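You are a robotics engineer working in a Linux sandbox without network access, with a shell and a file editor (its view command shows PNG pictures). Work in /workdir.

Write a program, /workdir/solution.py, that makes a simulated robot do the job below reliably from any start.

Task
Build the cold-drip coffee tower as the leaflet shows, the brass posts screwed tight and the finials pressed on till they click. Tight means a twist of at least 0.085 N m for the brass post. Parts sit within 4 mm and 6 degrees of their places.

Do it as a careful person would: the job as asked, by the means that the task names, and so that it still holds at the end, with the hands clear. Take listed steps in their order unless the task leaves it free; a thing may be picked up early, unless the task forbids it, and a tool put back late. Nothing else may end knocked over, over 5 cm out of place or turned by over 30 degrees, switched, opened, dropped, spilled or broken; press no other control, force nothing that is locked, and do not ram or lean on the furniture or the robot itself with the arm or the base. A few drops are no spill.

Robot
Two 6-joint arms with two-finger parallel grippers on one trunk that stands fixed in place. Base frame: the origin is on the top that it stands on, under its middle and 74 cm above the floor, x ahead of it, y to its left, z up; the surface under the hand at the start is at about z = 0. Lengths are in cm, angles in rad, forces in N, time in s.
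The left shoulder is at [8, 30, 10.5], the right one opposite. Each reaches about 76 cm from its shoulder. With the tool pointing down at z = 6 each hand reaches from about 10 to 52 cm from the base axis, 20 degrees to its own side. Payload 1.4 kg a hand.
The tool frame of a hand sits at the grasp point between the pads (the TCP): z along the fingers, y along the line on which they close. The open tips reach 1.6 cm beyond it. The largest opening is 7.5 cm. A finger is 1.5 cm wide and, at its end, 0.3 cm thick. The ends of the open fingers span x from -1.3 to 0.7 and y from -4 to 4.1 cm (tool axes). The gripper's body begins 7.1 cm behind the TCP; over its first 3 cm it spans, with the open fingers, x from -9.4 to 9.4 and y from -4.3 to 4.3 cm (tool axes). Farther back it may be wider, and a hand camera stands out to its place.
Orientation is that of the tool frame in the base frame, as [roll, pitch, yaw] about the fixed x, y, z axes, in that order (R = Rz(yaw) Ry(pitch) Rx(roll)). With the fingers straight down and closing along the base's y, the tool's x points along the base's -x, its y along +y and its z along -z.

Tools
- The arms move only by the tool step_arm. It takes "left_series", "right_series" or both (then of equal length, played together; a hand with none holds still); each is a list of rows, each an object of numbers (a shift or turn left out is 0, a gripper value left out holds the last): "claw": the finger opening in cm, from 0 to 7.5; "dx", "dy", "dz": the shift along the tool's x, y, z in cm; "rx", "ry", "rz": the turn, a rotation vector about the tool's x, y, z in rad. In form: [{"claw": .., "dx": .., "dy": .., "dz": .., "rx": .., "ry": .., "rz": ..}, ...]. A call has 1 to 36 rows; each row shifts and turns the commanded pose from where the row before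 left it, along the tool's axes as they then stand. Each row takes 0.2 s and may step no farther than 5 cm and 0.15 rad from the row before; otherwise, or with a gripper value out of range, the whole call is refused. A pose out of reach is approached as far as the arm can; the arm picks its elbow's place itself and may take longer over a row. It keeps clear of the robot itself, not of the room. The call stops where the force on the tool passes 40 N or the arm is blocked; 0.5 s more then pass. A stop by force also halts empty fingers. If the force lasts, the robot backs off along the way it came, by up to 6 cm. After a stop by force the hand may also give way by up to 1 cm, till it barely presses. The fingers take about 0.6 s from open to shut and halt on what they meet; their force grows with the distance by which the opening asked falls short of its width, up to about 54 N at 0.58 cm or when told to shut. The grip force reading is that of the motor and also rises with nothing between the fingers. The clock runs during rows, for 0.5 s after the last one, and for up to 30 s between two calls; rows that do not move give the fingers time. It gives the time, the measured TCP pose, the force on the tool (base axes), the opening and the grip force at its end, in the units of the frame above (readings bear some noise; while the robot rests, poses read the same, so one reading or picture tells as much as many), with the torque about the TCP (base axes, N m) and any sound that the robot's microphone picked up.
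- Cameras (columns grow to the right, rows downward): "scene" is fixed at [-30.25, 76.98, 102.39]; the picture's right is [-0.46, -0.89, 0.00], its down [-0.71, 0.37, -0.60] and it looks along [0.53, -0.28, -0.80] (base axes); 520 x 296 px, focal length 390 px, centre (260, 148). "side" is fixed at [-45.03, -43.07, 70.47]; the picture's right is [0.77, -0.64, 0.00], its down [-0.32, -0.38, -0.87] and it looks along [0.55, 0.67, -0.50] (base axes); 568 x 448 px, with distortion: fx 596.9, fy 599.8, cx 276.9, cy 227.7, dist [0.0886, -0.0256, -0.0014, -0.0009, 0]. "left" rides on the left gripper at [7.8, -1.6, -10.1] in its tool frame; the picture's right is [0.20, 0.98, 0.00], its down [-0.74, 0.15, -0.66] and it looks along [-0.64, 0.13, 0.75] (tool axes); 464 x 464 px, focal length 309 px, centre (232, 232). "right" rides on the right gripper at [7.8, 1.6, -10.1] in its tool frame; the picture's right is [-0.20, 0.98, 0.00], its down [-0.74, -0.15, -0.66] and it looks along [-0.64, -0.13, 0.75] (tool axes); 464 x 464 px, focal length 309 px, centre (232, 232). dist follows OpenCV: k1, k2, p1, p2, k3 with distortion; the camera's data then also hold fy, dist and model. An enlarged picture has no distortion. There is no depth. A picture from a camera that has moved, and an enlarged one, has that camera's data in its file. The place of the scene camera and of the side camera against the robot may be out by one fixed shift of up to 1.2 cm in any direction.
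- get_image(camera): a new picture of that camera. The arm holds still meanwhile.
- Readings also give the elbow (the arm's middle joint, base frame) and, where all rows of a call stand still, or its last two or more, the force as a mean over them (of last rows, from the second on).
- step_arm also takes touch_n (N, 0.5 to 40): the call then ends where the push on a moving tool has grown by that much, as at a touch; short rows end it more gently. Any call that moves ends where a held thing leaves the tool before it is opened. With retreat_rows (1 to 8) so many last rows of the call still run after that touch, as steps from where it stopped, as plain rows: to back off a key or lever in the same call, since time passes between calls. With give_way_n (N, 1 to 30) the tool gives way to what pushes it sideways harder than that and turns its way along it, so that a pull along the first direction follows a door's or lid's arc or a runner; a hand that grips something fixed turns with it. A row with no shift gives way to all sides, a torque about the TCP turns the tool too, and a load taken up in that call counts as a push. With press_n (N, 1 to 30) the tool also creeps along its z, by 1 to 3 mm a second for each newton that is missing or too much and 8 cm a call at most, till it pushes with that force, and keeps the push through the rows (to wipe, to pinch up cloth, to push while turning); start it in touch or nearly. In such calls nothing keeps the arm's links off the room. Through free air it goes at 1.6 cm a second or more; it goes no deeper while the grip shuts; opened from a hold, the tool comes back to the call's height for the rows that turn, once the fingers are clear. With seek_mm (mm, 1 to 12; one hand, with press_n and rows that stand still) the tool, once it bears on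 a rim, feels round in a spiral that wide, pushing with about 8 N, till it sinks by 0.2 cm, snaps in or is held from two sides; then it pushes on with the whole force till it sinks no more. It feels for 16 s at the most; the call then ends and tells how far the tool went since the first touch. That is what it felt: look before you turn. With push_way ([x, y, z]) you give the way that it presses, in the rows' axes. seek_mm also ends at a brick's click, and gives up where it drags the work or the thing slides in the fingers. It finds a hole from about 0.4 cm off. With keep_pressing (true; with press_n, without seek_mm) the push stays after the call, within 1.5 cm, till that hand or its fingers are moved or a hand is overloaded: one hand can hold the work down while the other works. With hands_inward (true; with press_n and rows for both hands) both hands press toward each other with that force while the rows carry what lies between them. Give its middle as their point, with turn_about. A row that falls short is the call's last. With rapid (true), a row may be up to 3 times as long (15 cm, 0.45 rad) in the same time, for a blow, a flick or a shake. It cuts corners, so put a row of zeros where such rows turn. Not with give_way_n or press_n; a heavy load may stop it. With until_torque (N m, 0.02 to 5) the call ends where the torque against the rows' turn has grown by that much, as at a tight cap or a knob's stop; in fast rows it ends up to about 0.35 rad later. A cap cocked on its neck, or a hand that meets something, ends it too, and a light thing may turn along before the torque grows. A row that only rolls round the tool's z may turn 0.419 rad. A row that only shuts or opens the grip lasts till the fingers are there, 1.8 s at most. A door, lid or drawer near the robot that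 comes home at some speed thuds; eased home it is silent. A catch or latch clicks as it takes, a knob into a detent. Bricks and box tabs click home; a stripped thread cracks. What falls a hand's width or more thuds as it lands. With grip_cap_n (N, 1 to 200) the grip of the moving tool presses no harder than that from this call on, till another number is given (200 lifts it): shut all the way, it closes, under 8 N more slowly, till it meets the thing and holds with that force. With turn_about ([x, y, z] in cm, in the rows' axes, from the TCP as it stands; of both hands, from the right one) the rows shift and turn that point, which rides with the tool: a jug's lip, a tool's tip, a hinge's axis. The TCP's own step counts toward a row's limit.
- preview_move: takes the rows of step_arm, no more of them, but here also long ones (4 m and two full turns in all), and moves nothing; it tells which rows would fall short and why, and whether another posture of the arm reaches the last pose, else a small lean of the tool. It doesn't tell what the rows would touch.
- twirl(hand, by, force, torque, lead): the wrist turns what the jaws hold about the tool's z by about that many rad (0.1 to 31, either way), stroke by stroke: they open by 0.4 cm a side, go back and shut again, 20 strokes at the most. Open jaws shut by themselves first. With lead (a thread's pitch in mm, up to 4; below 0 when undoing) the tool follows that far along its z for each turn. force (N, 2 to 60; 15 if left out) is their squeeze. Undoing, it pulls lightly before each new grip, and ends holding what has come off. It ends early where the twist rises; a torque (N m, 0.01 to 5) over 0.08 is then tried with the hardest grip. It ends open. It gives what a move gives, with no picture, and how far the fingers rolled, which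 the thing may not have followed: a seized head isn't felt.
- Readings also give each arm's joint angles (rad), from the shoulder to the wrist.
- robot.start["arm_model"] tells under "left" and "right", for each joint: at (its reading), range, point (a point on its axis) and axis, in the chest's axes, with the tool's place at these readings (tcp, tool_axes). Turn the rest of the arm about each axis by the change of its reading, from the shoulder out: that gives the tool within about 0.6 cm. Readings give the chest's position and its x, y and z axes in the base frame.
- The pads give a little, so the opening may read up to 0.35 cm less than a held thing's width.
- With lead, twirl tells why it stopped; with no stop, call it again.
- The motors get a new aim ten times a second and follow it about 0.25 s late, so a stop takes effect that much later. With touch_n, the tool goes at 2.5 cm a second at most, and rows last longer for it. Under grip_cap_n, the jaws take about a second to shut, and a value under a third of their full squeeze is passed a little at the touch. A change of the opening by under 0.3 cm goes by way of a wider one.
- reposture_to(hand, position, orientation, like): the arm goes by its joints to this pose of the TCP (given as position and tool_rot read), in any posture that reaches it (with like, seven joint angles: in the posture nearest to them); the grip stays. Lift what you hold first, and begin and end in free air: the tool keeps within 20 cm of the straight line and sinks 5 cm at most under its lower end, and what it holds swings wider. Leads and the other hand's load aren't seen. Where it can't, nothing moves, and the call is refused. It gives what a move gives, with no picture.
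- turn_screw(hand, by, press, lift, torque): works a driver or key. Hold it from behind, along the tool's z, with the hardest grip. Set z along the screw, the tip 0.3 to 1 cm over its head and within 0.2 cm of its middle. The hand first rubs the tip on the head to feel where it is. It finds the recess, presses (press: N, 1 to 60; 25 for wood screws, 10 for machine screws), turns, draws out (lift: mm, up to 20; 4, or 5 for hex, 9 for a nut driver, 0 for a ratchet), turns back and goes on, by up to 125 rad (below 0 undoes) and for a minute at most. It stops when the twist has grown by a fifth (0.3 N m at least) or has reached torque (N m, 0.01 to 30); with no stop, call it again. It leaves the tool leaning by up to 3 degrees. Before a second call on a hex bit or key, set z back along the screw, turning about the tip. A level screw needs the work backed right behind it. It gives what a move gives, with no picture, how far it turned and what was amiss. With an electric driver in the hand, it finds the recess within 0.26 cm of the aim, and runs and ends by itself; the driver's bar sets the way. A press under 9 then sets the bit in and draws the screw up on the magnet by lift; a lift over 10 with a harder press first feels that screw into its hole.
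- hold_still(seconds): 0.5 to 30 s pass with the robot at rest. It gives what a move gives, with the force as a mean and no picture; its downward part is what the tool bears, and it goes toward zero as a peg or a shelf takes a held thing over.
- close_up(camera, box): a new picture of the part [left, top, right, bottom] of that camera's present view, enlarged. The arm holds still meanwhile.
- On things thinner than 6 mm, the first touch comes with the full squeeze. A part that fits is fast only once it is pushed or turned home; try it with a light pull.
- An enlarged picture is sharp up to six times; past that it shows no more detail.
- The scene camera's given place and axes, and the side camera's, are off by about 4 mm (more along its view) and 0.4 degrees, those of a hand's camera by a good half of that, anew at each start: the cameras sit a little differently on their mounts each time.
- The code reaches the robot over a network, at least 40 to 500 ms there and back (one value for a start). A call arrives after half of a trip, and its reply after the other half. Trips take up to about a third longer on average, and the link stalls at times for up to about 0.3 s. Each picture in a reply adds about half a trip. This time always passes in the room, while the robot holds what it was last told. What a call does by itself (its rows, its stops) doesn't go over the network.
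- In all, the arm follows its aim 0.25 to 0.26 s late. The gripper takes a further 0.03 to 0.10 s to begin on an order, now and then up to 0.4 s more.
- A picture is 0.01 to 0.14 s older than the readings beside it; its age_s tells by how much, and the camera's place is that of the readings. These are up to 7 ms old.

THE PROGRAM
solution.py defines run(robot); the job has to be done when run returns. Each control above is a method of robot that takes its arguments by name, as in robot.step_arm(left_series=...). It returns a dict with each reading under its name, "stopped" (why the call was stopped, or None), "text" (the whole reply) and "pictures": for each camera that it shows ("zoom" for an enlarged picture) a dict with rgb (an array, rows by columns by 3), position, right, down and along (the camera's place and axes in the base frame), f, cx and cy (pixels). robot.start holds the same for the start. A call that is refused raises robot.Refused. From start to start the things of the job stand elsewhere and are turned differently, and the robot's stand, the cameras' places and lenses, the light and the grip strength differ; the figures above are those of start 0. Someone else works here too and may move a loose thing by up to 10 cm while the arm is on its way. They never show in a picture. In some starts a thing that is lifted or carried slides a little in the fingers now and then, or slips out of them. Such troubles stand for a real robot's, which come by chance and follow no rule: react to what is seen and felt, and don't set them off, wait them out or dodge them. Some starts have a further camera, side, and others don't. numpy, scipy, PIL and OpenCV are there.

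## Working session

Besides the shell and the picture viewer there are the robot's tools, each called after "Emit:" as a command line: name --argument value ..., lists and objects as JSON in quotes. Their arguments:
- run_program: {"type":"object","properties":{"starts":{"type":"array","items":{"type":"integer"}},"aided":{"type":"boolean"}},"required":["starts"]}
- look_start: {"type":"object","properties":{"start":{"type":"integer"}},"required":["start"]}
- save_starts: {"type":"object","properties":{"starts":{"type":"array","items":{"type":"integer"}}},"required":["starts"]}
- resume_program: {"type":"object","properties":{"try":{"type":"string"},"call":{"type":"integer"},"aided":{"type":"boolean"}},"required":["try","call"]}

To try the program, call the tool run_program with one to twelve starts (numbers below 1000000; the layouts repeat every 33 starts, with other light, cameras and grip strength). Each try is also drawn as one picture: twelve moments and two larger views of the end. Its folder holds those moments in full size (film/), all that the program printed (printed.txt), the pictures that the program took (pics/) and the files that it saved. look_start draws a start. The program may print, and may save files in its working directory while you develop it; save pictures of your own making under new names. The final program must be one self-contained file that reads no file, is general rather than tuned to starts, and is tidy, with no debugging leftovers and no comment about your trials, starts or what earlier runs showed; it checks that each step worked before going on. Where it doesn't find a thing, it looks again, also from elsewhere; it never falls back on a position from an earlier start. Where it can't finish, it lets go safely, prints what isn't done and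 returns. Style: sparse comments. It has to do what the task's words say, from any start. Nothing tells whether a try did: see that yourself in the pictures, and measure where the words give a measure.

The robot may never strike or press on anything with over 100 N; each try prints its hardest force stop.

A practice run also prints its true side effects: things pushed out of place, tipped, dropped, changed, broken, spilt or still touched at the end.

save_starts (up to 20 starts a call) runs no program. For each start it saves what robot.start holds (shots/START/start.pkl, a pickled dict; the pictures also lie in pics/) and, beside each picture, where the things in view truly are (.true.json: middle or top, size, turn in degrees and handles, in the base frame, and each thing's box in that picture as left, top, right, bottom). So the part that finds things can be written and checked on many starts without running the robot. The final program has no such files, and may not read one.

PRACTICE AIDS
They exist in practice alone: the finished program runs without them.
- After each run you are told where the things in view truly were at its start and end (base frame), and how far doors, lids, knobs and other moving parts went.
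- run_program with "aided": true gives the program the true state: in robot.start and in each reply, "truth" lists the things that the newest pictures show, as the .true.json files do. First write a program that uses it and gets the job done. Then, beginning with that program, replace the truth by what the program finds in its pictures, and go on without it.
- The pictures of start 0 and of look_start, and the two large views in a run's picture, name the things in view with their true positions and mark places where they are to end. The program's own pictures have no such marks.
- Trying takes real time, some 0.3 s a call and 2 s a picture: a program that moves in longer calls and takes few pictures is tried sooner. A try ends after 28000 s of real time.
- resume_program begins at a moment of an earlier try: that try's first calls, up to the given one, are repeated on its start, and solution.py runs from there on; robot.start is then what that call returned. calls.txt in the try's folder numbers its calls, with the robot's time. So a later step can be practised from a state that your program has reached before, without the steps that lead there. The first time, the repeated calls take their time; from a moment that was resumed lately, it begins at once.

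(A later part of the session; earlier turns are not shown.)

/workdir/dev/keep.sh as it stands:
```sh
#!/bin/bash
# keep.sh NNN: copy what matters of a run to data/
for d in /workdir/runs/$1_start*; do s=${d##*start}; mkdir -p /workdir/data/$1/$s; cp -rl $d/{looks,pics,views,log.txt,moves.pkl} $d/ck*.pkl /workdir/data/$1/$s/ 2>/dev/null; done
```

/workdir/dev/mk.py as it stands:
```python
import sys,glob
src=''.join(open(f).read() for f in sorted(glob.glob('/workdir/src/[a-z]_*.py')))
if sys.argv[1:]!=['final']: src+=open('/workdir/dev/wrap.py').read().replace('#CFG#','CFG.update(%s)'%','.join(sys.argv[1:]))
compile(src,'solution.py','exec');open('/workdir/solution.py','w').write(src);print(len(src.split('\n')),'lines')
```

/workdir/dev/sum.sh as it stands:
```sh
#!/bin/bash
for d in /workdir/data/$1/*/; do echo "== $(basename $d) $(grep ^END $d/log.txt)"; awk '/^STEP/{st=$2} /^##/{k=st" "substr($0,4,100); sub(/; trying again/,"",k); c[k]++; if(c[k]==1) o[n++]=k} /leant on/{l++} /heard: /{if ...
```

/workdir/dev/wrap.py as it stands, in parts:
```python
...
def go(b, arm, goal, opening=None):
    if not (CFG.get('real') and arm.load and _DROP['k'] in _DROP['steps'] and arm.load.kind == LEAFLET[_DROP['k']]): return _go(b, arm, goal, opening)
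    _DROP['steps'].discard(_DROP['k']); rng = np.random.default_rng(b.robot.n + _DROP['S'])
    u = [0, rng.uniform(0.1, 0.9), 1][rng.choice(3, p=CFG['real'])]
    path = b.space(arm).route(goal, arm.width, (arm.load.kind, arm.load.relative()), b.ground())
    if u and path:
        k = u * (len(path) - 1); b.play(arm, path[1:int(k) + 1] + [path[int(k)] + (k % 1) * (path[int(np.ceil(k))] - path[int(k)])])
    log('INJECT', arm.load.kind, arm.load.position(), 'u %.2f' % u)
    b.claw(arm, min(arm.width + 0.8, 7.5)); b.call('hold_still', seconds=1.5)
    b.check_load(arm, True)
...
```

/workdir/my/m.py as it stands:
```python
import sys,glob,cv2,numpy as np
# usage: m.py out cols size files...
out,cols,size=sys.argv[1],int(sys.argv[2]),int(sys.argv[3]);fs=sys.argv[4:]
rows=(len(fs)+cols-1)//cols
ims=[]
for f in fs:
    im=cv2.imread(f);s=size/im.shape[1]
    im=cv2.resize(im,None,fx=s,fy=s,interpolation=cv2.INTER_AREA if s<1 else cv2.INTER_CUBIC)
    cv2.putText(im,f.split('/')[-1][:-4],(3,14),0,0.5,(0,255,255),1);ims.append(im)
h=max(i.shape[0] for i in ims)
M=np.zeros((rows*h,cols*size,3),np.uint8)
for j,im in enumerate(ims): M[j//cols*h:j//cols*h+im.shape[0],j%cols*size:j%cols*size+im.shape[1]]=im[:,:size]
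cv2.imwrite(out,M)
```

```bash
cd /workdir && bash dev/keep.sh 035; bash dev/sum.sh 035; grep -E "INJECT|^##| > (take|set_down|lose|carry)| < plan |heard|STEP" data/035/138/log.txt | cut -c1-190 | sed -n 8,60p
```

```text
== 113 END 3 calls 220 t 527.3 cpu 42
   1x 0 the brass slipped out of the fingers
   1x 0 no way to carry the brass
== 138 END 3 calls 352 t 980.6 cpu 135
   1x 1 the brass slipped out of the fingers
   3x 1 no way to carry the brass
   4x 2 no way to carry the brass
   1x 2 the black is not where it was
   2x 2 the brass is not where it was
   1x 2 the brass has to be taken anew
== 200 END 3 calls 256 t 649.5 cpu 45
   1x 0 the brass slipped out of the fingers
   1x 0 no way to carry the brass
   1x 0 the brass has to be set down in another way
   1x 0 the brass has to be taken anew
== 204 END 3 calls 310 t 762.3 cpu 63
   1x 0 the brass slipped out of the fingers
   1x 0 no way to carry the brass
   1x 2 the brass slipped out of the fingers
   leant 0  [2 thud]
== 209 END 3 calls 260 t 653.8 cpu 69
   1x 2 the brass slipped out of the fingers
   1x 2 the brass has to be taken in another way
   1x 2 no way to carry the brass
   1x 2 the brass has to be set down in another way
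   1x 2 the left arm was stopped: out of reach
   1x 2 no clear way for the left arm
 < plan [St(l brass h72 lean22 cost0.6 at [29.44 59.43  0.77]) .. St(l brass h24 lean22 cost0.4 at [33.87 41.54  2.76])]  cpu1.5
 > take St(l brass h72 lean22 cost0.6 at [29.44 59.43  0.77])
 > set_down St(l brass h24 lean22 cost0.4 at [33.86 41.54  2.76])
INJECT brass [29.19 59.41  9.32] u 0.00
 > lose Part(brass [29.07 59.23  9.31] tilt 0.5)
## the brass slipped out of the fingers; trying again
 > carry  Place(brass [33.88 41.58  2.75])
 < plan None  cpu2.4
## no way to carry the brass; trying again
 > carry  Place(brass [33.88 41.58  2.75])
 < plan None  cpu2.2
 < plan None  cpu2.8
## no way to carry the brass; trying again
 > carry  Place(brass [33.9  41.59  2.75])
 < plan None  cpu2.1
 < plan None  cpu2.6
## no way to carry the brass; trying again
 > carry  Place(brass [33.9  41.58  2.75])
 < plan [St(l brass h72 lean40 cost1.0 at [29.42 64.96  0.76]) .. St(l brass h6 lean40 cost0.4 at [33.9  41.58  2.75])]  cpu0.7
 > take St(l brass h72 lean40 cost1.0 at [29.42 64.96  0.76])
 > set_down St(l brass h6 lean40 cost0.5 at [33.91 41.58  2.75])
STEP 2 brass call 157 t 439.9 cpu 44
 > carry  Place(brass [33.73 32.11  2.69])
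 < plan None  cpu3.0
## no way to carry the brass; trying again
 > carry  Place(brass [33.74 32.1   2.69])
 < plan None  cpu2.3
 < plan None  cpu2.8
## no way to carry the brass; trying again
 > carry  Place(brass [33.74 32.1   2.69])
 < plan None  cpu2.3
 < plan None  cpu2.9
 > carry  Place(black [11.6 64.8  0. ])
 < plan [St(l black h42 lean28 cost0.4 at [23.92 53.88  0.83]) .. St(l black h125 lean28 cost0.8 at [11.6 64.8  0. ])]  cpu0.8
 > take St(l black h42 lean28 cost0.4 at [23.92 53.88  0.83])
## the black is not where it was; trying again
 > carry  Place(brass [33.73 32.11  2.69])
 < plan None  cpu2.4
 < plan None  cpu3.0
 > lose Part(black [23.92 53.89  0.83] tilt 0.4)
 > carry  Place(collar [16.4 -7.2  0. ])
 < plan [St(l collar h84 lean22 cost1.1 at [14.57 50.8   0.  ]) .. St(l collar h-85 lean22 cost1.6 at [16.4 -7.2  0. ])]  cpu1.3
 > take St(l collar h84 lean22 cost1.1 at [14.57 50.8   0.  ])
 > set_down St(l collar h-85 lean23 cost2.1 at [16.4 -7.2  0. ])
## no way to carry the brass; trying again
 > carry  Place(brass [33.73 32.1   2.68])
 < plan None  cpu2.2
 < plan None  cpu2.6
 > carry  Place(black [ 2. 60.  0.])
 < plan [St(l black h18 lean40 cost0.8 at [23.85 59.39  0.78]) .. St(l black h119 lean40 cost0.6 at [ 2. 60.  0.])]  cpu0.9
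 > take St(l black h18 lean40 cost0.8 at [23.85 59.39  0.78])
 > set_down St(l black h131 lean40 cost0.7 at [ 2. 60.  0.])
## no way to carry the brass; trying again
```

```bash
cd /workdir && grep -E "INJECT|^##| > (take|set_down|lose|carry)| < plan |heard|STEP" data/035/209/log.txt | cut -c1-190 | tail -14; grep -A12 INJECT data/035/209/log.txt | cut -c1-260
```

```text
 > set_down St(l brass h-30 lean-124 cost4.6 at [31.11 28.25  0.84]) tilt90
## the brass has to be set down in another way; trying again
 > set_down St(l brass h-60 lean-124 cost11.9 at [14.55  6.89  0.84]) tilt90
## the left arm was stopped: out of reach; trying again
 > carry  Place(brass [ 33.71 -17.76   2.7 ])
 < plan [St(l brass h-60 lean-110 cost2.8 at [14.55  6.89  0.84]) tilt90 .. St(l brass h-30 lean-110 cost5.0 at [35.91 28.25  0.84]) tilt90]  cpu2.2
 > take St(l brass h-60 lean-110 cost2.8 at [14.55  6.89  0.84]) tilt90
 > set_down St(l brass h-30 lean-110 cost3.3 at [35.91 28.25  0.84]) tilt90
 > carry  Place(brass [ 33.72 -17.76   2.7 ])
 < plan [St(l brass h-30 lean-58 cost3.1 at [35.91 28.25  0.84]) tilt89 .. St(l brass h156 lean-58 cost3.2 at [11.6  7.2  0. ])]  cpu0.3
 > take St(l brass h-30 lean-58 cost3.1 at [35.91 28.25  0.84]) tilt89
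 > set_down St(l brass h156 lean-58 cost3.2 at [11.6  7.2  0. ])
## no clear way for the left arm; trying again
 > set_down St(l brass h-180 lean-58 cost10.6 at [ 33.74 -17.75   2.7 ])
INJECT brass [31.07 12.36  9.68] u 0.00
   146 t359 step r n1 claw 2.4  [30.11, 13.16, 19.28] F [-1.0, -2.7, -1.2] Tz -0.04 w 2.4 0.1  
   147 t361 hold r n0  {'seconds': 1.5} [30.11, 13.16, 19.28] F [-1.0, -1.4, -1.1] Tz -0.05 w 2.4 0.1  
 > lose Part(brass [30.99 12.21  9.61] tilt 0.2)
## the brass slipped out of the fingers; trying again
 > peek   
   148 t364 step r n7   [17.9, 0.36, 20.05] F [2.2, 1.3, 2.3] Tz 0.07 w 2.4 0.1  
   149 look right f309 cpu4.0 baseB:0.87/12 deckL:0.90/82 deckL:0.91/100 blackL:0.87/100 blackL:0.94/93 valveL:0.86/36 blackL:0.23/100 
 > peek   None 60 [ 0.5   0.61 -0.62]
   150 t372 step l n13   [30.25, 18.2, 15.64] F [-0.8, -0.3, 1.8] Tz 0.04 w 7.49 0.1  
   151 look left f309 cpu0.4 baseB:0.92/70 deckL:0.88/54 deckL:0.88/94 collaL:0.82/39 beakeL:0.76/100 narroL:0.68/64 filteL:0.79/100 finiaL:0.78/71 finiaL:0.85/77 brassB:0.88/100 brassL:0.69/59 blackL:0.83/71 blackL:0.86/100 valveL:0.85/74 blackL:0.19/81 
 > carry  Place(brass [ 33.8  -17.71   2.69])
 > plan Place(brass [25.26  4.66  1.66]) Place(brass [ 33.8  -17.71   2.69])
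```

```bash
cd /workdir && sed -i 's/rng.uniform(0.1, 0.9), 1\]/rng.uniform(0.4, 0.97), 1]/' dev/wrap.py && rm -rf runs/027_* runs/029_* && df -h /workdir | tail -1 && python dev/mk.py calls=1500 pics=480 cpu=900 drops=3 "kinds=['black','black','finial','finial','filter','valve','beaker','narrow','wide','collar','spreader','lid','deck']" "real=(0.3,0.65,0.05)"
```

```text
/dev/vda        252G   15G   67G  19% /
2665 lines
```

Emit:
run_program --starts '[300,301,302,303,304,305,306,308,309,310,311,312]' --aided true

```text
start 300: the program ran to its end; ended at 746 s after 314 calls; force stops 0; side effects: none; picture: runs/036_start300/film.png
truly, at the start (base frame, cm): tall glass beaker middle [53.6, -12.3, 3.7], turned -70.0 degrees; beaker collar middle [19.0, -22.8, 0.9], turned 169.0 degrees; narrow coffee glass middle [9.6, -48.2, 3.3], turned 134.0 degrees; stemmed steel filter middle [54.4, -37.8, 1.9], turned 161.0 degrees; steel drip spreader middle [28.4, -35.0, 0.9], turned 175.0 degrees; wide water glass middle [52.1, -23.0, 3.6], turned 141.0 degrees; wooden water lid middle [22.9, -47.7, 0.9], turned 89.0 degrees; brass drip valve middle [26.9, 20.3, 5.8], turned -97.0 degrees; round deck middle [43.4, 7.2, 1.9], turned -92.0 degrees; round deck middle [44.0, 24.2, 1.9], turned -92.0 degrees; black post middle [22.1, 3.3, 6.3], turned -97.0 degrees; black post middle [22.7, 8.7, 6.3], turned -97.0 degrees; black post middle [23.3, 14.2, 6.3], turned -97.0 degrees; brass post middle [27.6, 2.6, 6.7], turned -97.0 degrees; brass finial middle [18.9, -15.1, 1.1], turned 30.0 degrees; brass post middle [28.3, 8.1, 6.7], turned -97.0 degrees
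truly, at the end (base frame, cm): tall glass beaker middle [36.6, -13.0, 4.9], turned -102.0 degrees; beaker collar middle [36.6, -13.3, 9.7], turned -169.0 degrees; narrow coffee glass middle [9.6, -48.2, 3.3], turned 134.0 degrees; stemmed steel filter middle [54.4, -37.8, 1.9], turned 161.0 degrees; steel drip spreader middle [28.4, -35.0, 0.9], turned 175.0 degrees; wide water glass middle [52.1, -23.0, 3.6], turned 141.0 degrees; wooden water lid middle [22.9, -47.7, 0.9], turned 89.0 degrees; brass drip valve middle [26.9, 20.3, 5.8], turned -97.0 degrees; round deck middle [43.4, 7.2, 1.9], turned -92.0 degrees; round deck middle [44.0, 24.2, 1.9], turned -92.0 degrees; black post middle [22.1, 3.3, 6.3], turned -97.0 degrees; black post middle [22.7, 8.7, 6.3], turned -97.0 degrees; black post middle [23.3, 14.2, 6.3], turned -97.0 degrees; brass post middle [42.0, -13.0, 8.3], turned 99.0 degrees; brass finial middle [18.9, -15.1, 1.1], turned 30.0 degrees; brass post middle [33.7, -17.6, 8.3], turned -133.0 degrees
Stopped: no way to carry the collar
steps 4 calls 310 pics 77 cpu 167

start 301: the program ran to its end; ended at 1897 s after 731 calls; force stops 0; side effects: none; picture: runs/036_start301/film.png
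truly, at the start (base frame, cm): tall glass beaker middle [7.8, -11.4, 3.7], turned 8.0 degrees; beaker collar middle [13.1, 1.7, 0.9], turned 120.0 degrees; narrow coffee glass middle [51.4, -9.1, 3.3], turned 139.0 degrees; stemmed steel filter middle [37.1, -15.7, 1.9], turned 81.0 degrees; steel drip spreader middle [19.1, -41.8, 0.9], turned 136.0 degrees; wide water glass middle [47.7, -31.7, 3.6], turned -148.0 degrees; wooden water lid middle [45.0, -22.1, 0.9], turned 173.0 degrees; brass drip valve middle [21.8, 27.7, 5.8], turned -97.0 degrees; round deck middle [38.7, 17.6, 1.9], turned -107.0 degrees; round deck middle [43.6, 33.9, 1.9], turned -107.0 degrees; black post middle [17.0, 10.6, 6.3], turned -97.0 degrees; black post middle [17.7, 16.0, 6.3], turned -97.0 degrees; black post middle [18.3, 21.5, 6.3], turned -97.0 degrees; brass post middle [22.6, 9.9, 6.7], turned -97.0 degrees; brass finial middle [18.1, 35.6, 1.1], turned 161.0 degrees; brass post middle [23.2, 15.4, 6.7], turned -97.0 degrees
truly, at the end (base frame, cm): tall glass beaker middle [36.3, -2.9, 4.9], turned -71.0 degrees; narrow coffee glass middle [36.3, -3.0, 14.3], turned 154.0 degrees; steel drip spreader middle [36.4, -3.0, 17.8], turned -122.0 degrees; wide water glass middle [47.7, -31.7, 3.6], turned -148.0 degrees; wooden water lid middle [45.0, -22.1, 0.9], turned 173.0 degrees; brass drip valve middle [21.8, 27.7, 5.8], turned -97.0 degrees; round deck middle [36.4, -3.0, 12.1], turned -90.0 degrees; round deck middle [36.5, -2.9, 21.9], turned 150.0 degrees; black post middle [42.0, -2.9, 18.1], turned -138.0 degrees; black post middle [33.7, -7.8, 18.1], turned -152.0 degrees; black post middle [33.7, 1.9, 18.1], turned -174.0 degrees; brass post middle [41.9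, -3.0, 8.3], turned -60.0 degrees; brass finial middle [33.7, 1.9, 23.6], turned 48.0 degrees; brass post middle [33.7, 1.8, 8.3], turned 163.0 degrees; brass finial middle [32.5, -6.2, 3.3], turned 74.0 degrees; brass post middle [33.7, -7.7, 8.3], turned -136.0 degrees
Stopped: no way to carry the finial
steps 15 calls 727 pics 195 cpu 597

start 302: the program ran to its end; ended at 1363 s after 689 calls; force stops 0; side effects: none; picture: runs/036_start302/film.png
truly, at the start (base frame, cm): tall glass beaker middle [52.4, -19.1, 3.7], turned -32.0 degrees; beaker collar middle [22.6, -50.3, 0.9], turned -51.0 degrees; narrow coffee glass middle [50.3, -10.0, 3.3], turned 0.0 degrees; stemmed steel filter middle [46.9, -37.0, 1.9], turned 52.0 degrees; steel drip spreader middle [50.3, -47.7, 0.9], turned -117.0 degrees; wide water glass middle [35.8, -41.5, 3.6], turned 33.0 degrees; wooden water lid middle [15.6, -39.7, 0.9], turned -26.0 degrees; brass drip valve middle [28.8, 20.3, 5.8], turned -88.0 degrees; round deck middle [44.0, 5.8, 1.9], turned -88.0 degrees; round deck middle [43.4, 22.8, 1.9], turned -88.0 degrees; black post middle [26.6, 2.7, 6.3], turned -88.0 degrees; black post middle [26.4, 8.2, 6.3], turned -88.0 degrees; black post middle [26.2, 13.7, 6.3], turned -88.0 degrees; brass finial middle [13.3, 4.1, 1.1], turned -114.0 degrees; brass post middle [32.0, 8.4, 6.7], turned -88.0 degrees; brass finial middle [24.8, -37.3, 1.1], turned -145.0 degrees
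truly, at the end (base frame, cm): tall glass beaker middle [36.5, -12.9, 4.9], turned -45.0 degrees; narrow coffee glass middle [36.5, -13.0, 14.3], turned 54.0 degrees; stemmed steel filter middle [36.6, -12.8, 14.9], turned 105.0 degrees; steel drip spreader middle [36.5, -12.9, 17.8], turned -64.0 degrees; wide water glass middle [36.5, -12.8, 24.4], turned 57.0 degrees; wooden water lid middle [36.4, -12.8, 28.2], turned 112.0 degrees; brass drip valve middle [36.5, -12.9, 25.8], turned -126.0 degrees; round deck middle [36.4, -13.0, 12.1], turned -90.0 degrees; round deck middle [36.6, -12.9, 21.9], turned -89.0 degrees; black post middle [42.0, -12.9, 18.1], turned -120.0 degrees; black post middle [33.7, -8.2, 18.1], turned -126.0 degrees; black post middle [33.8, -17.7, 18.1], turned -126.0 degrees; brass post middle [42.0, -12.9, 8.3], turned -135.0 degrees; brass finial middle [33.7, -8.2, 23.6], turned -139.0 degrees; brass post middle [33.8, -17.7, 8.3], turned -107.0 degrees; brass finial middle [42.0, -12.9, 23.6], turned -111.0 degrees
steps 19 calls 685 pics 164 cpu 133

start 303: the program ran to its end; ended at 1433 s after 712 calls; force stops 0; side effects: none; picture: runs/036_start303/film.png
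truly, at the start (base frame, cm): tall glass beaker middle [33.3, 17.9, 3.7], turned -138.0 degrees; beaker collar middle [14.3, 50.8, 0.9], turned 3.0 degrees; narrow coffee glass middle [54.5, 38.1, 3.3], turned 77.0 degrees; stemmed steel filter middle [15.5, 37.8, 1.9], turned -165.0 degrees; steel drip spreader middle [50.3, 27.4, 0.9], turned 29.0 degrees; wide water glass middle [18.9, 6.7, 3.6], turned -24.0 degrees; wooden water lid middle [30.5, 6.5, 0.9], turned 154.0 degrees; brass drip valve middle [26.2, 71.5, 5.8], turned -89.0 degrees; round deck middle [42.3, 54.5, 1.9], turned -89.0 degrees; round deck middle [41.9, 71.5, 1.9], turned -89.0 degrees; black post middle [23.7, 54.0, 6.3], turned -89.0 degrees; black post middle [23.6, 59.5, 6.3], turned -89.0 degrees; black post middle [23.5, 65.0, 6.3], turned -89.0 degrees; brass post middle [29.3, 54.1, 6.7], turned -89.0 degrees; brass finial middle [13.0, 43.7, 1.1], turned -156.0 degrees; brass post middle [29.2, 59.6, 6.7], turned -89.0 degrees
truly, at the end (base frame, cm): tall glass beaker middle [36.5, 37.0, 4.9], turned -115.0 degrees; narrow coffee glass middle [36.4, 37.0, 14.3], turned 47.0 degrees; stemmed steel filter middle [36.4, 37.0, 14.9], turned -101.0 degrees; wide water glass middle [36.5, 37.0, 24.4], turned 35.0 degrees; wooden water lid middle [36.6, 37.0, 28.2], turned -153.0 degrees; brass drip valve middle [36.5, 37.0, 25.8], turned -150.0 degrees; round deck middle [36.4, 37.0, 12.1], turned -90.0 degrees; round deck middle [36.6, 37.0, 21.9], turned -89.0 degrees; black post middle [42.0, 37.0, 18.1], turned -132.0 degrees; black post middle [33.7, 41.8, 18.1], turned -126.0 degrees; black post middle [33.8, 32.2, 18.1], turned -144.0 degrees; brass post middle [42.0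, 37.0, 8.3], turned -102.0 degrees; brass finial middle [33.7, 41.8, 23.6], turned 131.0 degrees; brass post middle [33.7, 41.7, 8.3], turned -138.0 degrees; brass finial middle [42.1, 37.0, 23.6], turned -64.0 degrees; brass post middle [33.7, 32.2, 8.3], turned -126.0 degrees
steps 19 calls 708 pics 166 cpu 182

start 304: the program ran to its end; ended at 2079 s after 1233 calls; force stops 0; side effects: dt collar is still touched; picture: runs/036_start304/film.png
truly, at the start (base frame, cm): tall glass beaker middle [39.4, 14.0, 3.7], turned 77.0 degrees; beaker collar middle [46.9, 22.5, 0.9], turned -89.0 degrees; narrow coffee glass middle [28.4, 12.2, 3.3], turned 41.0 degrees; stemmed steel filter middle [18.2, 13.2, 1.9], turned 82.0 degrees; steel drip spreader middle [56.7, 18.9, 0.9], turned -63.0 degrees; wide water glass middle [20.0, 27.2, 3.6], turned 38.0 degrees; wooden water lid middle [32.7, -3.4, 0.9], turned 166.0 degrees; brass drip valve middle [28.7, 74.4, 5.8], turned -90.0 degrees; round deck middle [44.5, 55.5, 1.9], turned -89.0 degrees; round deck middle [44.2, 72.5, 1.9], turned -89.0 degrees; black post middle [26.0, 56.9, 6.3], turned -90.0 degrees; black post middle [26.0, 62.4, 6.3], turned -90.0 degrees; black post middle [26.0, 67.9, 6.3], turned -90.0 degrees; brass post middle [31.6, 56.9, 6.7], turned -90.0 degrees; brass finial middle [11.0, 40.1, 1.1], turned -26.0 degrees; brass post middle [31.6, 62.4, 6.7], turned -90.0 degrees
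truly, at the end (base frame, cm): tall glass beaker middle [36.5, 37.0, 4.9], turned -46.0 degrees; beaker collar middle [36.6, 37.1, 9.6], turned 94.0 degrees; narrow coffee glass middle [28.4, 12.2, 3.3], turned 41.0 degrees; stemmed steel filter middle [18.2, 13.2, 1.9], turned 82.0 degrees; steel drip spreader middle [56.7, 18.9, 0.9], turned -63.0 degrees; wide water glass middle [20.0, 27.2, 3.6], turned 38.0 degrees; wooden water lid middle [32.7, -3.4, 0.9], turned 166.0 degrees; brass drip valve middle [28.7, 74.4, 5.8], turned -90.0 degrees; round deck middle [44.5, 55.5, 1.9], turned -89.0 degrees; round deck middle [44.2, 72.5, 1.9], turned -89.0 degrees; black post middle [26.0, 56.9, 6.3], turned -90.0 degrees; black post middle [26.0, 62.4, 6.3], turned -90.0 degrees; black post middle [26.0, 67.9, 6.3], turned -90.0 degrees; brass post middle [42.0, 37.0, 8.3], turned -102.0 degrees; brass finial middle [11.0, 40.1, 1.1], turned -26.0 degrees; brass post middle [33.8, 41.7, 8.3], turned -138.0 degrees
File "solution.py", line 2512, in f
    if s.n > CFG['calls'] or s.pics > CFG['pics'] or time.process_time() - _T0[0] > CFG['cpu']: raise KeyError('dev cap')
                                                                                                ^^^^^^^^^^^^^^^^^^^^^^^^^
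KeyError: 'dev cap'

steps 4 calls 1229 pics 481 cpu 507

start 305: the program ran to its end; ended at 1002 s after 477 calls; force stops 0; side effects: none; picture: runs/036_start305/film.png
truly, at the start (base frame, cm): tall glass beaker middle [52.0, 24.1, 3.7], turned -104.0 degrees; beaker collar middle [22.9, 28.1, 0.9], turned 100.0 degrees; narrow coffee glass middle [38.1, -15.0, 3.3], turned -60.0 degrees; stemmed steel filter middle [12.5, 21.8, 1.9], turned 176.0 degrees; steel drip spreader middle [18.7, -12.6, 0.9], turned -151.0 degrees; wide water glass middle [11.7, 8.4, 3.6], turned 168.0 degrees; wooden water lid middle [49.5, 3.8, 0.9], turned 120.0 degrees; brass drip valve middle [26.2, 63.1, 5.8], turned -93.0 degrees; round deck middle [40.8, 46.4, 1.9], turned -97.0 degrees; round deck middle [42.8, 63.3, 1.9], turned -97.0 degrees; black post middle [22.6, 45.8, 6.3], turned -93.0 degrees; black post middle [22.8, 51.3, 6.3], turned -93.0 degrees; black post middle [23.1, 56.8, 6.3], turned -93.0 degrees; brass post middle [28.2, 45.5, 6.7], turned -93.0 degrees; brass finial middle [10.7, 45.0, 1.1], turned 49.0 degrees; brass post middle [28.4, 51.0, 6.7], turned -93.0 degrees
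truly, at the end (base frame, cm): tall glass beaker middle [36.5, 27.0, 4.9], turned -98.0 degrees; beaker collar middle [36.6, 27.0, 8.8], turned 84.0 degrees; narrow coffee glass middle [38.1, -15.0, 3.3], turned -60.0 degrees; stemmed steel filter middle [12.5, 21.8, 1.9], turned 176.0 degrees; steel drip spreader middle [18.7, -12.6, 0.9], turned -151.0 degrees; wide water glass middle [11.7, 8.4, 3.6], turned 168.0 degrees; wooden water lid middle [49.5, 3.8, 0.9], turned 120.0 degrees; brass drip valve middle [26.2, 63.1, 5.8], turned -93.0 degrees; round deck middle [40.8, 46.4, 1.9], turned -97.0 degrees; round deck middle [42.8, 63.3, 1.9], turned -97.0 degrees; black post middle [22.6, 45.8, 6.3], turned -93.0 degrees; black post middle [22.8, 51.3, 6.3], turned -93.0 degrees; black post middle [23.1, 56.8, 6.3], turned -93.0 degrees; brass post middle [42.0, 27.0, 8.3], turned -114.0 degrees; brass finial middle [10.7, 45.0, 1.1], turned 49.0 degrees; brass post middle [33.7, 22.2, 8.3], turned -175.0 degrees
Stopped: the collar is not found
steps 4 calls 473 pics 178 cpu 156

start 306: the program ran to its end; ended at 1676 s after 850 calls; force stops 0; side effects: none; picture: runs/036_start306/film.png
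truly, at the start (base frame, cm): tall glass beaker middle [21.8, 10.2, 3.7], turned 11.0 degrees; beaker collar middle [20.3, 31.2, 0.9], turned -24.0 degrees; narrow coffee glass middle [57.0, 9.5, 3.3], turned -36.0 degrees; stemmed steel filter middle [19.8, -10.7, 1.9], turned -83.0 degrees; steel drip spreader middle [10.7, -0.8, 0.9], turned -83.0 degrees; wide water glass middle [47.8, 12.5, 3.6], turned 108.0 degrees; wooden water lid middle [34.2, -12.9, 0.9], turned -31.0 degrees; brass drip valve middle [28.1, 63.0, 5.8], turned -107.0 degrees; round deck middle [44.1, 45.4, 1.9], turned -90.0 degrees; round deck middle [44.1, 62.4, 1.9], turned -90.0 degrees; black post middle [23.6, 57.5, 6.3], turned -107.0 degrees; brass post middle [25.8, 45.4, 6.7], turned -107.0 degrees; brass finial middle [47.9, 34.6, 1.1], turned 125.0 degrees; brass post middle [27.4, 50.7, 6.7], turned -107.0 degrees; brass finial middle [22.6, -3.8, 1.1], turned 84.0 degrees; brass finial middle [33.0, 11.9, 1.1], turned 33.0 degrees
truly, at the end (base frame, cm): tall glass beaker middle [36.5, 26.9, 4.9], turned 65.0 degrees; narrow coffee glass middle [36.4, 26.9, 14.3], turned -15.0 degrees; stemmed steel filter middle [36.5, 26.8, 14.9], turned 0.0 degrees; steel drip spreader middle [36.4, 26.8, 17.8], turned 23.0 degrees; wide water glass middle [53.0, 41.4, 3.5], turned 34.0 degrees; wooden water lid middle [34.2, -12.9, 0.9], turned -31.0 degrees; brass drip valve middle [28.1, 63.0, 5.8], turned -107.0 degrees; round deck middle [36.3, 26.9, 12.1], turned -90.0 degrees; round deck middle [36.4, 26.9, 21.9], turned -91.0 degrees; black post middle [41.9, 26.9, 18.1], turned 163.0 degrees; black post middle [33.6, 22.1, 18.1], turned 178.0 degrees; black post middle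 [33.6, 31.7, 18.1], turned -129.0 degrees; brass post middle [41.9, 26.9, 8.3], turned -168.0 degrees; brass finial middle [33.6, 31.7, 23.6], turned 178.0 degrees; brass post middle [33.6, 22.2, 8.3], turned 179.0 degrees; brass finial middle [33.6, 22.2, 23.6], turned 147.0 degrees
Stopped: the wide is not found
steps 16 calls 846 pics 295 cpu 386

start 308: the program ran to its end; ended at 2012 s after 1055 calls; force stops 0; side effects: none; picture: runs/036_start308/film.png
truly, at the start (base frame, cm): tall glass beaker middle [51.8, -18.8, 3.7], turned -167.0 degrees; beaker collar middle [19.3, -30.4, 0.9], turned -146.0 degrees; narrow coffee glass middle [59.3, -32.7, 3.3], turned 110.0 degrees; stemmed steel filter middle [47.7, -34.7, 1.9], turned 3.0 degrees; steel drip spreader middle [18.7, -52.3, 0.9], turned 94.0 degrees; wide water glass middle [15.5, -9.6, 3.6], turned 142.0 degrees; wooden water lid middle [39.5, -32.3, 0.9], turned 153.0 degrees; brass drip valve middle [29.5, 19.0, 5.8], turned -97.0 degrees; round deck middle [43.7, 6.0, 1.9], turned -90.0 degrees; round deck middle [43.7, 23.0, 1.9], turned -90.0 degrees; black post middle [24.4, 2.0, 6.3], turned -97.0 degrees; black post middle [25.1, 7.4, 6.3], turned -97.0 degrees; black post middle [25.8, 12.9, 6.3], turned -97.0 degrees; brass post middle [30.0, 1.3, 6.7], turned -97.0 degrees; brass finial middle [26.7, -39.9, 1.1], turned 39.0 degrees; brass post middle [30.7, 6.7, 6.7], turned -97.0 degrees
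truly, at the end (base frame, cm): tall glass beaker middle [36.6, -12.9, 4.9], turned -82.0 degrees; beaker collar middle [30.9, -50.6, 0.9], turned -122.0 degrees; narrow coffee glass middle [59.3, -32.7, 3.3], turned 110.0 degrees; steel drip spreader middle [18.7, -52.3, 0.9], turned 94.0 degrees; wide water glass middle [15.5, -9.6, 3.6], turned 142.0 degrees; wooden water lid middle [39.5, -32.3, 0.9], turned 153.0 degrees; round deck middle [43.7, 6.0, 1.9], turned -90.0 degrees; round deck middle [43.7, 23.0, 1.9], turned -90.0 degrees; black post middle [24.4, 2.0, 6.3], turned -97.0 degrees; brass post middle [42.0, -12.9, 8.3], turned -133.0 degrees; brass finial middle [26.7, -39.9, 1.1], turned 39.0 degrees; brass post middle [33.7, -8.2, 8.3], turned -118.0 degrees; brass finial middle [31.4, -27.7, 1.1], turned -23.0 degrees; brass post middle [33.7, -17.7, 8.3], turned -139.0 degrees; brass finial middle [23.3, -14.2, 1.1], turned 133.0 degrees; peg board middle [28.4, 11.1, 1.4], turned -97.0 degrees
Stopped: the collar has to be taken anew
steps 4 calls 1051 pics 370 cpu 300

start 309: the program ran to its end; ended at 1414 s after 657 calls; force stops 0; side effects: none; picture: runs/036_start309/film.png
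truly, at the start (base frame, cm): tall glass beaker middle [38.7, -11.2, 3.7], turned -19.0 degrees; beaker collar middle [19.4, 19.0, 0.9], turned 116.0 degrees; narrow coffee glass middle [58.3, -3.3, 3.3], turned 40.0 degrees; stemmed steel filter middle [13.7, 10.1, 1.9], turned -44.0 degrees; steel drip spreader middle [27.1, -8.2, 0.9], turned 171.0 degrees; wide water glass middle [52.4, 8.4, 3.6], turned -33.0 degrees; wooden water lid middle [18.6, -20.6, 0.9], turned 41.0 degrees; brass drip valve middle [28.9, 50.1, 5.8], turned -93.0 degrees; round deck middle [43.1, 34.6, 1.9], turned -89.0 degrees; round deck middle [42.8, 51.6, 1.9], turned -89.0 degrees; black post middle [25.3, 32.7, 6.3], turned -93.0 degrees; black post middle [25.6, 38.2, 6.3], turned -93.0 degrees; black post middle [25.8, 43.7, 6.3], turned -93.0 degrees; brass post middle [30.9, 32.5, 6.7], turned -93.0 degrees; brass finial middle [11.1, 49.3, 1.1], turned -43.0 degrees; brass post middle [31.2, 38.0, 6.7], turned -93.0 degrees
truly, at the end (base frame, cm): tall glass beaker middle [36.4, 17.1, 4.9], turned 50.0 degrees; narrow coffee glass middle [36.4, 17.0, 14.3], turned 51.0 degrees; wide water glass middle [36.6, 17.0, 24.4], turned -16.0 degrees; wooden water lid middle [36.6, 17.1, 28.2], turned 124.0 degrees; brass drip valve middle [36.7, 17.0, 25.8], turned -162.0 degrees; round deck middle [36.4, 17.0, 12.1], turned -90.0 degrees; round deck middle [36.6, 17.0, 21.9], turned -90.0 degrees; black post middle [42.0, 17.0, 18.1], turned -138.0 degrees; black post middle [33.7, 12.2, 18.1], turned -144.0 degrees; brass post middle [42.0, 17.0, 8.3], turned -141.0 degrees; brass finial middle [42.0, 17.0, 23.6], turned -158.0 degrees; brass post middle [33.7, 12.3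, 8.3], turned -138.0 degrees; brass finial middle [33.7, 12.2, 23.6], turned -162.0 degrees; brass finial middle [33.8, 21.8, 23.6], turned 27.0 degrees
steps 19 calls 653 pics 150 cpu 120

start 310: the program ran to its end; ended at 1753 s after 1063 calls; force stops 0; side effects: none; picture: runs/036_start310/film.png
truly, at the start (base frame, cm): tall glass beaker middle [30.0, 21.4, 3.7], turned -138.0 degrees; beaker collar middle [49.2, 7.9, 0.9], turned 4.0 degrees; narrow coffee glass middle [64.1, 23.1, 3.3], turned -50.0 degrees; stemmed steel filter middle [17.4, 29.1, 1.9], turned -56.0 degrees; steel drip spreader middle [35.2, -1.5, 0.9], turned 7.0 degrees; wide water glass middle [12.9, 17.9, 3.6], turned -123.0 degrees; wooden water lid middle [21.5, 0.1, 0.9], turned -80.0 degrees; brass drip valve middle [25.6, 72.5, 5.8], turned -88.0 degrees; round deck middle [40.8, 56.8, 1.9], turned -88.0 degrees; round deck middle [40.2, 73.8, 1.9], turned -88.0 degrees; black post middle [23.3, 54.9, 6.3], turned -88.0 degrees; black post middle [23.1, 60.4, 6.3], turned -88.0 degrees; black post middle [23.0, 65.9, 6.3], turned -88.0 degrees; brass post middle [28.9, 55.1, 6.7], turned -88.0 degrees; brass finial middle [40.4, 24.9, 1.1], turned -109.0 degrees; brass post middle [28.7, 60.6, 6.7], turned -88.0 degrees
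truly, at the end (base frame, cm): tall glass beaker middle [36.4, 36.9, 4.9], turned 139.0 degrees; beaker collar middle [30.9, 11.9, 0.9], turned -129.0 degrees; narrow coffee glass middle [64.1, 23.1, 3.3], turned -50.0 degrees; stemmed steel filter middle [17.4, 29.1, 1.9], turned -56.0 degrees; steel drip spreader middle [35.2, -1.5, 0.9], turned 7.0 degrees; wide water glass middle [12.9, 17.9, 3.6], turned -123.0 degrees; wooden water lid middle [21.5, 0.1, 0.9], turned -80.0 degrees; brass drip valve middle [25.6, 72.5, 5.8], turned -88.0 degrees; round deck middle [40.8, 56.8, 1.9], turned -88.0 degrees; round deck middle [40.2, 73.8, 1.9], turned -88.0 degrees; black post middle [23.2, 55.0, 6.3], turned -91.0 degrees; black post middle [23.1, 60.4, 6.3], turned -88.0 degrees; black post middle [23.0, 65.9, 6.3], turned -88.0 degrees; brass post middle [42.0, 37.0, 8.3], turned -98.0 degrees; brass finial middle [40.4, 24.9, 1.1], turned -109.0 degrees; brass post middle [33.8, 41.7, 8.3], turned -140.0 degrees
Stopped: the collar has to be taken anew
steps 4 calls 1059 pics 372 cpu 307

start 311: the program ran to its end; ended at 1278 s after 691 calls; force stops 0; side effects: none; picture: runs/036_start311/film.png
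truly, at the start (base frame, cm): tall glass beaker middle [42.3, -1.9, 3.7], turned 118.0 degrees; beaker collar middle [13.6, -9.6, 0.9], turned -100.0 degrees; narrow coffee glass middle [11.4, 6.4, 3.3], turned 170.0 degrees; stemmed steel filter middle [51.1, -13.6, 1.9], turned 55.0 degrees; steel drip spreader middle [33.7, -18.2, 0.9], turned 115.0 degrees; wide water glass middle [51.9, 5.6, 3.6], turned 35.0 degrees; wooden water lid middle [32.3, -1.6, 0.9], turned -33.0 degrees; brass drip valve middle [20.4, 51.3, 5.8], turned -75.0 degrees; round deck middle [41.2, 38.8, 1.9], turned -96.0 degrees; round deck middle [43.0, 55.7, 1.9], turned -96.0 degrees; black post middle [22.2, 33.6, 6.3], turned -75.0 degrees; black post middle [20.8, 38.9, 6.3], turned -75.0 degrees; black post middle [19.4, 44.3, 6.3], turned -75.0 degrees; brass post middle [27.6, 35.1, 6.7], turned -75.0 degrees; brass finial middle [48.0, 15.5, 1.1], turned 44.0 degrees; brass post middle [26.2, 40.4, 6.7], turned -75.0 degrees
truly, at the end (base frame, cm): tall glass beaker middle [36.3, 17.0, 4.9], turned 157.0 degrees; beaker collar middle [36.3, 16.9, 8.8], turned -22.0 degrees; narrow coffee glass middle [36.5, 17.0, 14.3], turned -130.0 degrees; stemmed steel filter middle [36.3, 17.0, 14.9], turned 67.0 degrees; steel drip spreader middle [36.5, 17.0, 17.8], turned 163.0 degrees; wide water glass middle [36.5, 17.1, 24.4], turned 53.0 degrees; wooden water lid middle [36.5, 17.0, 28.2], turned -15.0 degrees; brass drip valve middle [36.5, 17.1, 25.8], turned -156.0 degrees; round deck middle [36.4, 17.0, 12.1], turned -90.0 degrees; round deck middle [36.4, 17.0, 21.9], turned 90.0 degrees; black post middle [42.0, 16.9, 18.1], turned -132.0 degrees; black post middle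 [33.7, 12.3, 18.1], turned -156.0 degrees; black post middle [33.7, 21.8, 18.1], turned -36.0 degrees; brass post middle [41.9, 17.0, 8.3], turned -114.0 degrees; brass finial middle [42.0, 16.9, 23.6], turned 74.0 degrees; brass post middle [33.7, 12.2, 8.3], turned -138.0 degrees
steps 19 calls 687 pics 159 cpu 132

start 312: the program ran to its end; ended at 1402 s after 665 calls; force stops 0; side effects: none; picture: runs/036_start312/film.png
truly, at the start (base frame, cm): tall glass beaker middle [37.6, -14.7, 3.7], turned 21.0 degrees; beaker collar middle [21.6, 20.4, 0.9], turned 67.0 degrees; narrow coffee glass middle [26.6, -15.9, 3.3], turned -179.0 degrees; stemmed steel filter middle [0.1, 15.3, 1.9], turned -109.0 degrees; steel drip spreader middle [0.1, -13.9, 0.9], turned 64.0 degrees; wide water glass middle [24.4, 7.4, 3.6], turned 159.0 degrees; wooden water lid middle [18.1, -7.3, 0.9], turned -70.0 degrees; brass drip valve middle [53.0, 44.8, 5.8], turned -129.0 degrees; round deck middle [55.8, 22.0, 1.9], turned -130.0 degrees; round deck middle [66.8, 34.9, 1.9], turned -130.0 degrees; black post middle [39.8, 32.9, 6.3], turned -129.0 degrees; black post middle [43.3, 37.2, 6.3], turned -129.0 degrees; black post middle [46.7, 41.5, 6.3], turned -129.0 degrees; brass post middle [44.2, 29.4, 6.7], turned -129.0 degrees; brass finial middle [36.5, -2.7, 1.1], turned -179.0 degrees; brass post middle [47.6, 33.7, 6.7], turned -129.0 degrees
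truly, at the end (base frame, cm): tall glass beaker middle [37.7, 14.5, 4.9], turned 61.0 degrees; narrow coffee glass middle [37.7, 14.5, 14.3], turned -140.0 degrees; stemmed steel filter middle [37.7, 14.5, 14.9], turned 33.0 degrees; wide water glass middle [37.8, 14.5, 24.4], turned 174.0 degrees; wooden water lid middle [37.8, 14.5, 28.2], turned -19.0 degrees; brass drip valve middle [37.9, 14.5, 25.8], turned -171.0 degrees; round deck middle [37.7, 14.5, 12.1], turned -135.0 degrees; round deck middle [37.8, 14.5, 21.9], turned -135.0 degrees; black post middle [41.7, 10.6, 18.1], turned -159.0 degrees; black post middle [39.3, 19.8, 18.1], turned -155.0 degrees; black post middle [32.5, 13.1, 18.1], turned -165.0 degrees; brass post middle [41.6, 10.6, 8.3], turned -141.0 degrees; brass finial middle [39.3, 19.8, 23.6], turned -158.0 degrees; brass post middle [39.2, 19.8, 8.3], turned -129.0 degrees; brass finial middle [32.5, 13.1, 23.6], turned -108.0 degrees; brass post middle [32.4, 13.1, 8.3], turned -159.0 degrees
steps 19 calls 661 pics 149 cpu 121
```

```bash
cd /workdir; bash dev/keep.sh 036; for s in 300 301 302 303 304 305 306 308 309 310 311 312; do echo "$s $(grep ^END data/036/$s/log.txt | cut -c1-7)"; awk '/^STEP/{st=$2} /^INJECT/{printf "  INJ %s %s %s %s u%s;", $2,$3,$4,$5,$NF} /^##/{k=substr($0,4,60); sub(/; trying again/,"",k); if(k!~/slipped/){c[k]++; if(c[k]==1) o[n++]=k}} END{printf "\n    "; for(i=0;i<n;i++) printf "%dx %s; ",c[o[i]],o[i]; print ""}' data/036/$s/log.txt; done
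```

```text
300 END 4 c
  INJ collar [ 34.11 -14.83 u0.80;
    14x no way to carry the collar; 
301 END 15 
  INJ filter [ 45.27 -12.35 u0.64;  INJ black [31.52 5.12 17.18] u0.81;  INJ finial [28.99 -3.76 28.49] u0.63;
    1x the brass has to be set down in another way; 1x the brass has to be taken anew; 4x no way to carry the black; 1x the finial has to be taken in another way; 17x no way to carry the finial; 
302 END 19 
  INJ collar [ 33.14 -19.28 u0.77;  INJ wide [ 35.39 -41.47 u0.00;  INJ lid [18.79 -9.83 16.94] u0.63;
    
303 END 19 
  INJ filter [33.42 37.45 19.8 u0.81;  INJ finial [33.29 32.31 26.42] u0.89;  INJ lid [30.61 6.36 9.24] u0.00;
    1x the narrow is not where it was; 1x no way to carry the finial; 
304 END 4 c
  INJ beaker [40.39 30.8 15.82] u0.57;
    2x the beaker is not found; 2x the beaker is not where it was; 10x the collar does not go in; 3x the collar has to be taken anew; 
305 END 4 c
  INJ collar [36.13 27. 15.23] u0.96;
    2x the collar is not found; 
306 END 16 
  INJ black [20.77 46.93 9.2 u0.00;  INJ black [32.43 46.71 13.78] u0.45;  INJ wide [40.87 34.45 36.18] u0.56;
    1x the finial has to be taken in another way; 2x the wide is not found; 
308 END 4 c
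  INJ beaker [ 42.09 -10.95 u0.85;
    11x the collar does not go in; 3x the collar has to be taken anew; 1x the collar has to be taken in another way; 
309 END 19 
  INJ beaker [28.9 -1.79 9.21] u0.60;  INJ black [26. 43.76 9.24] u0.00;  INJ finial [14.46 -0.43 9.27] u0.00;
    
310 END 4 c
  INJ beaker [30.39 21.51 9.4 u0.00;
    1x the beaker has to be taken in another way; 12x the collar does not go in; 3x the collar has to be taken anew; 
311 END 19 
  INJ black [30.73 33.93 15.46] u0.59;  INJ deck [34.79 25.4 27.69] u0.59;  INJ finial [21.33 2.47 9.17] u0.00;
    4x the black has to be taken in another way; 
312 END 19 
  INJ beaker [25.88 0.35 9.32] u0.55;  INJ black [43.19 28.83 13.7 u0.45;  INJ lid [18.26 -7.65 9.36] u0.00;
    1x the beaker has to be taken in another way; 
```

```bash
cd /workdir && for s in 304 308 310; do echo == $s; grep -A60 "INJECT beaker" data/036/$s/log.txt | grep -E "INJECT|^##| > (take|set_down|lose)|look|confirm|est-true" | sed -E 's/ (base|deck|colla|narro|filte|finia|brass|black|valve|lid|sprea|wide)[A-Z]:[0-9.\/]+//g' | cut -c1-150 | head -22; done
```

```text
== 304
INJECT beaker [40.39 30.8  15.82] u 0.57
 > lose Part(beaker [40.44 30.84 15.86] tilt 18.4)
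## the beaker slipped out of the fingers; trying again
   207 look left f309 cpu3.3 MISSING beaker
   209 look left f309 cpu3.0 MISSING beaker
   211 look left f309 cpu1.6 MISSING beaker
   213 look left f309 cpu2.9 MISSING beaker
   215 look left f309 cpu2.2 MISSING beaker
   219 look side f870 cpu4.7 MISSING beaker
   221 look left f309 cpu1.5 MISSING beaker
   223 look left f309 cpu1.0 MISSING beaker
   225 look left f309 cpu1.7 MISSING beaker
   227 look right f309 cpu0.5 REJECTED MISSING beaker
   229 look left f309 cpu1.4 MISSING beaker
   231 look left f309 cpu3.3 MISSING beaker
   233 look left f309 cpu0.9 MISSING beaker
   235 look right f309 cpu0.3 REJECTED MISSING beaker
   237 look left f309 cpu4.5 
   239 look left f309 cpu2.8 beakeL:0.12/100 
 > lose Part(beaker [42.   19.2   2.75] tilt 91.2)
   241 look left f309 cpu3.7 beakeM:0.19/100 MISSING beaker
   242 look side f869 cpu3.7 MISSING beaker
== 308
INJECT beaker [ 42.09 -10.95  17.62] u 0.85
 > lose Part(beaker [ 41.9  -10.97  17.54] tilt 14.2)
## the beaker slipped out of the fingers; trying again
   214 look left f309 cpu2.7 
   216 look right f309 cpu0.6 beakeL:0.64/100 
 > take St(r beaker h-81 lean56 cost2.3 at [51.32  0.38  2.79]) tilt89
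   219 look right f309 cpu0.3 beakeL:0.66/100 
   221 look right f309 cpu0.4 beakeL:0.69/100 
 > set_down St(r beaker h48 lean56 cost1.9 at [30.8 31.2  0. ])
   228 look right f309 cpu0.6 beakeH:0.71/76 
      held est-true [-0.1  -0.05 -0.1 ] tilt est 1.1 true 179 true [30.9, 31.2, 12.8]
   231 look right f598 cpu0.3 beakeH:0.84/52 
      held est-true [-0.08  0.03 -0.  ] tilt est 0.6 true 179 true [30.8, 31.2, 4.3]
 > take St(l beaker h-0 lean16 cost0.4 at [30.8 31.2  0. ])
   239 look left f309 cpu0.2 beakeL:0.59/92 
   241 look left f309 cpu0.3 beakeL:0.60/100 
 > set_down St(l beaker h-72 lean16 cost0.2 at [11.6  7.2  0. ])
   247 look left f309 cpu0.7 beakeH:0.55/90 
      held est-true [-0.15  0.04  0.01] tilt est 0.5 true 180 true [11.5, 7.3, 13.0]
   250 look left f748 cpu0.6 beakeH:0.66/59 
      held est-true [-0.   -0.15 -0.02] tilt est 0.3 true 179 true [11.6, 7.4, 4.4]
== 310
INJECT beaker [30.39 21.51  9.4 ] u 0.00
 > lose Part(beaker [30.38 21.52  9.4 ] tilt 0.1)
## the beaker slipped out of the fingers; trying again
   207 look left f309 cpu2.2 
   209 look left f309 cpu0.4 beakeL:0.76/92 
 > take St(l beaker h-42 lean90 cost0.8 at [35.77 16.36  2.87]) tilt91
   211 look left f309 cpu0.3 beakeL:0.60/100 
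   213 look left f309 cpu0.5 beakeL:0.68/100 
 > set_down St(l beaker h-30 lean90 cost7.8 at [ 8.4  57.05  2.8 ]) tilt90
   218 look left f309 cpu0.8 beakeH:0.59/89 
      held est-true [0.46 0.27 0.08] tilt est 89.8 true 89 true [11.1, 54.8, 12.1]
   221 look left f309 cpu0.7 beakeH:0.64/88 
      held est-true [0.4  0.32 0.09] tilt est 90.2 true 89 true [11.1, 54.8, 3.5]
 > take St(l beaker h150 lean-48 cost1.3 at [ 8.4  57.05  2.8 ]) tilt90
   229 look left f309 cpu0.3 beakeL:0.78/46 
   231 look left f309 cpu0.3 beakeL:0.68/82 
## the beaker has to be taken in another way; trying again
 > take St(l beaker h150 lean122 cost1.0 at [15.05 53.59  2.83]) tilt90
   234 look left f309 cpu0.2 beakeL:0.82/43 
   236 look left f309 cpu0.3 beakeL:0.77/78 
 > set_down St(l beaker h30 lean122 cost1.0 at [27.6  10.15  2.8 ]) tilt90
```

```bash
cd /workdir && python my/m.py /tmp/a.jpg 4 480 data/036/308/views/02{14,16,19,21,39,41}.jpg data/036/310/views/02{09,11,13,29,34,36}.jpg
```

```text
(no output)
```

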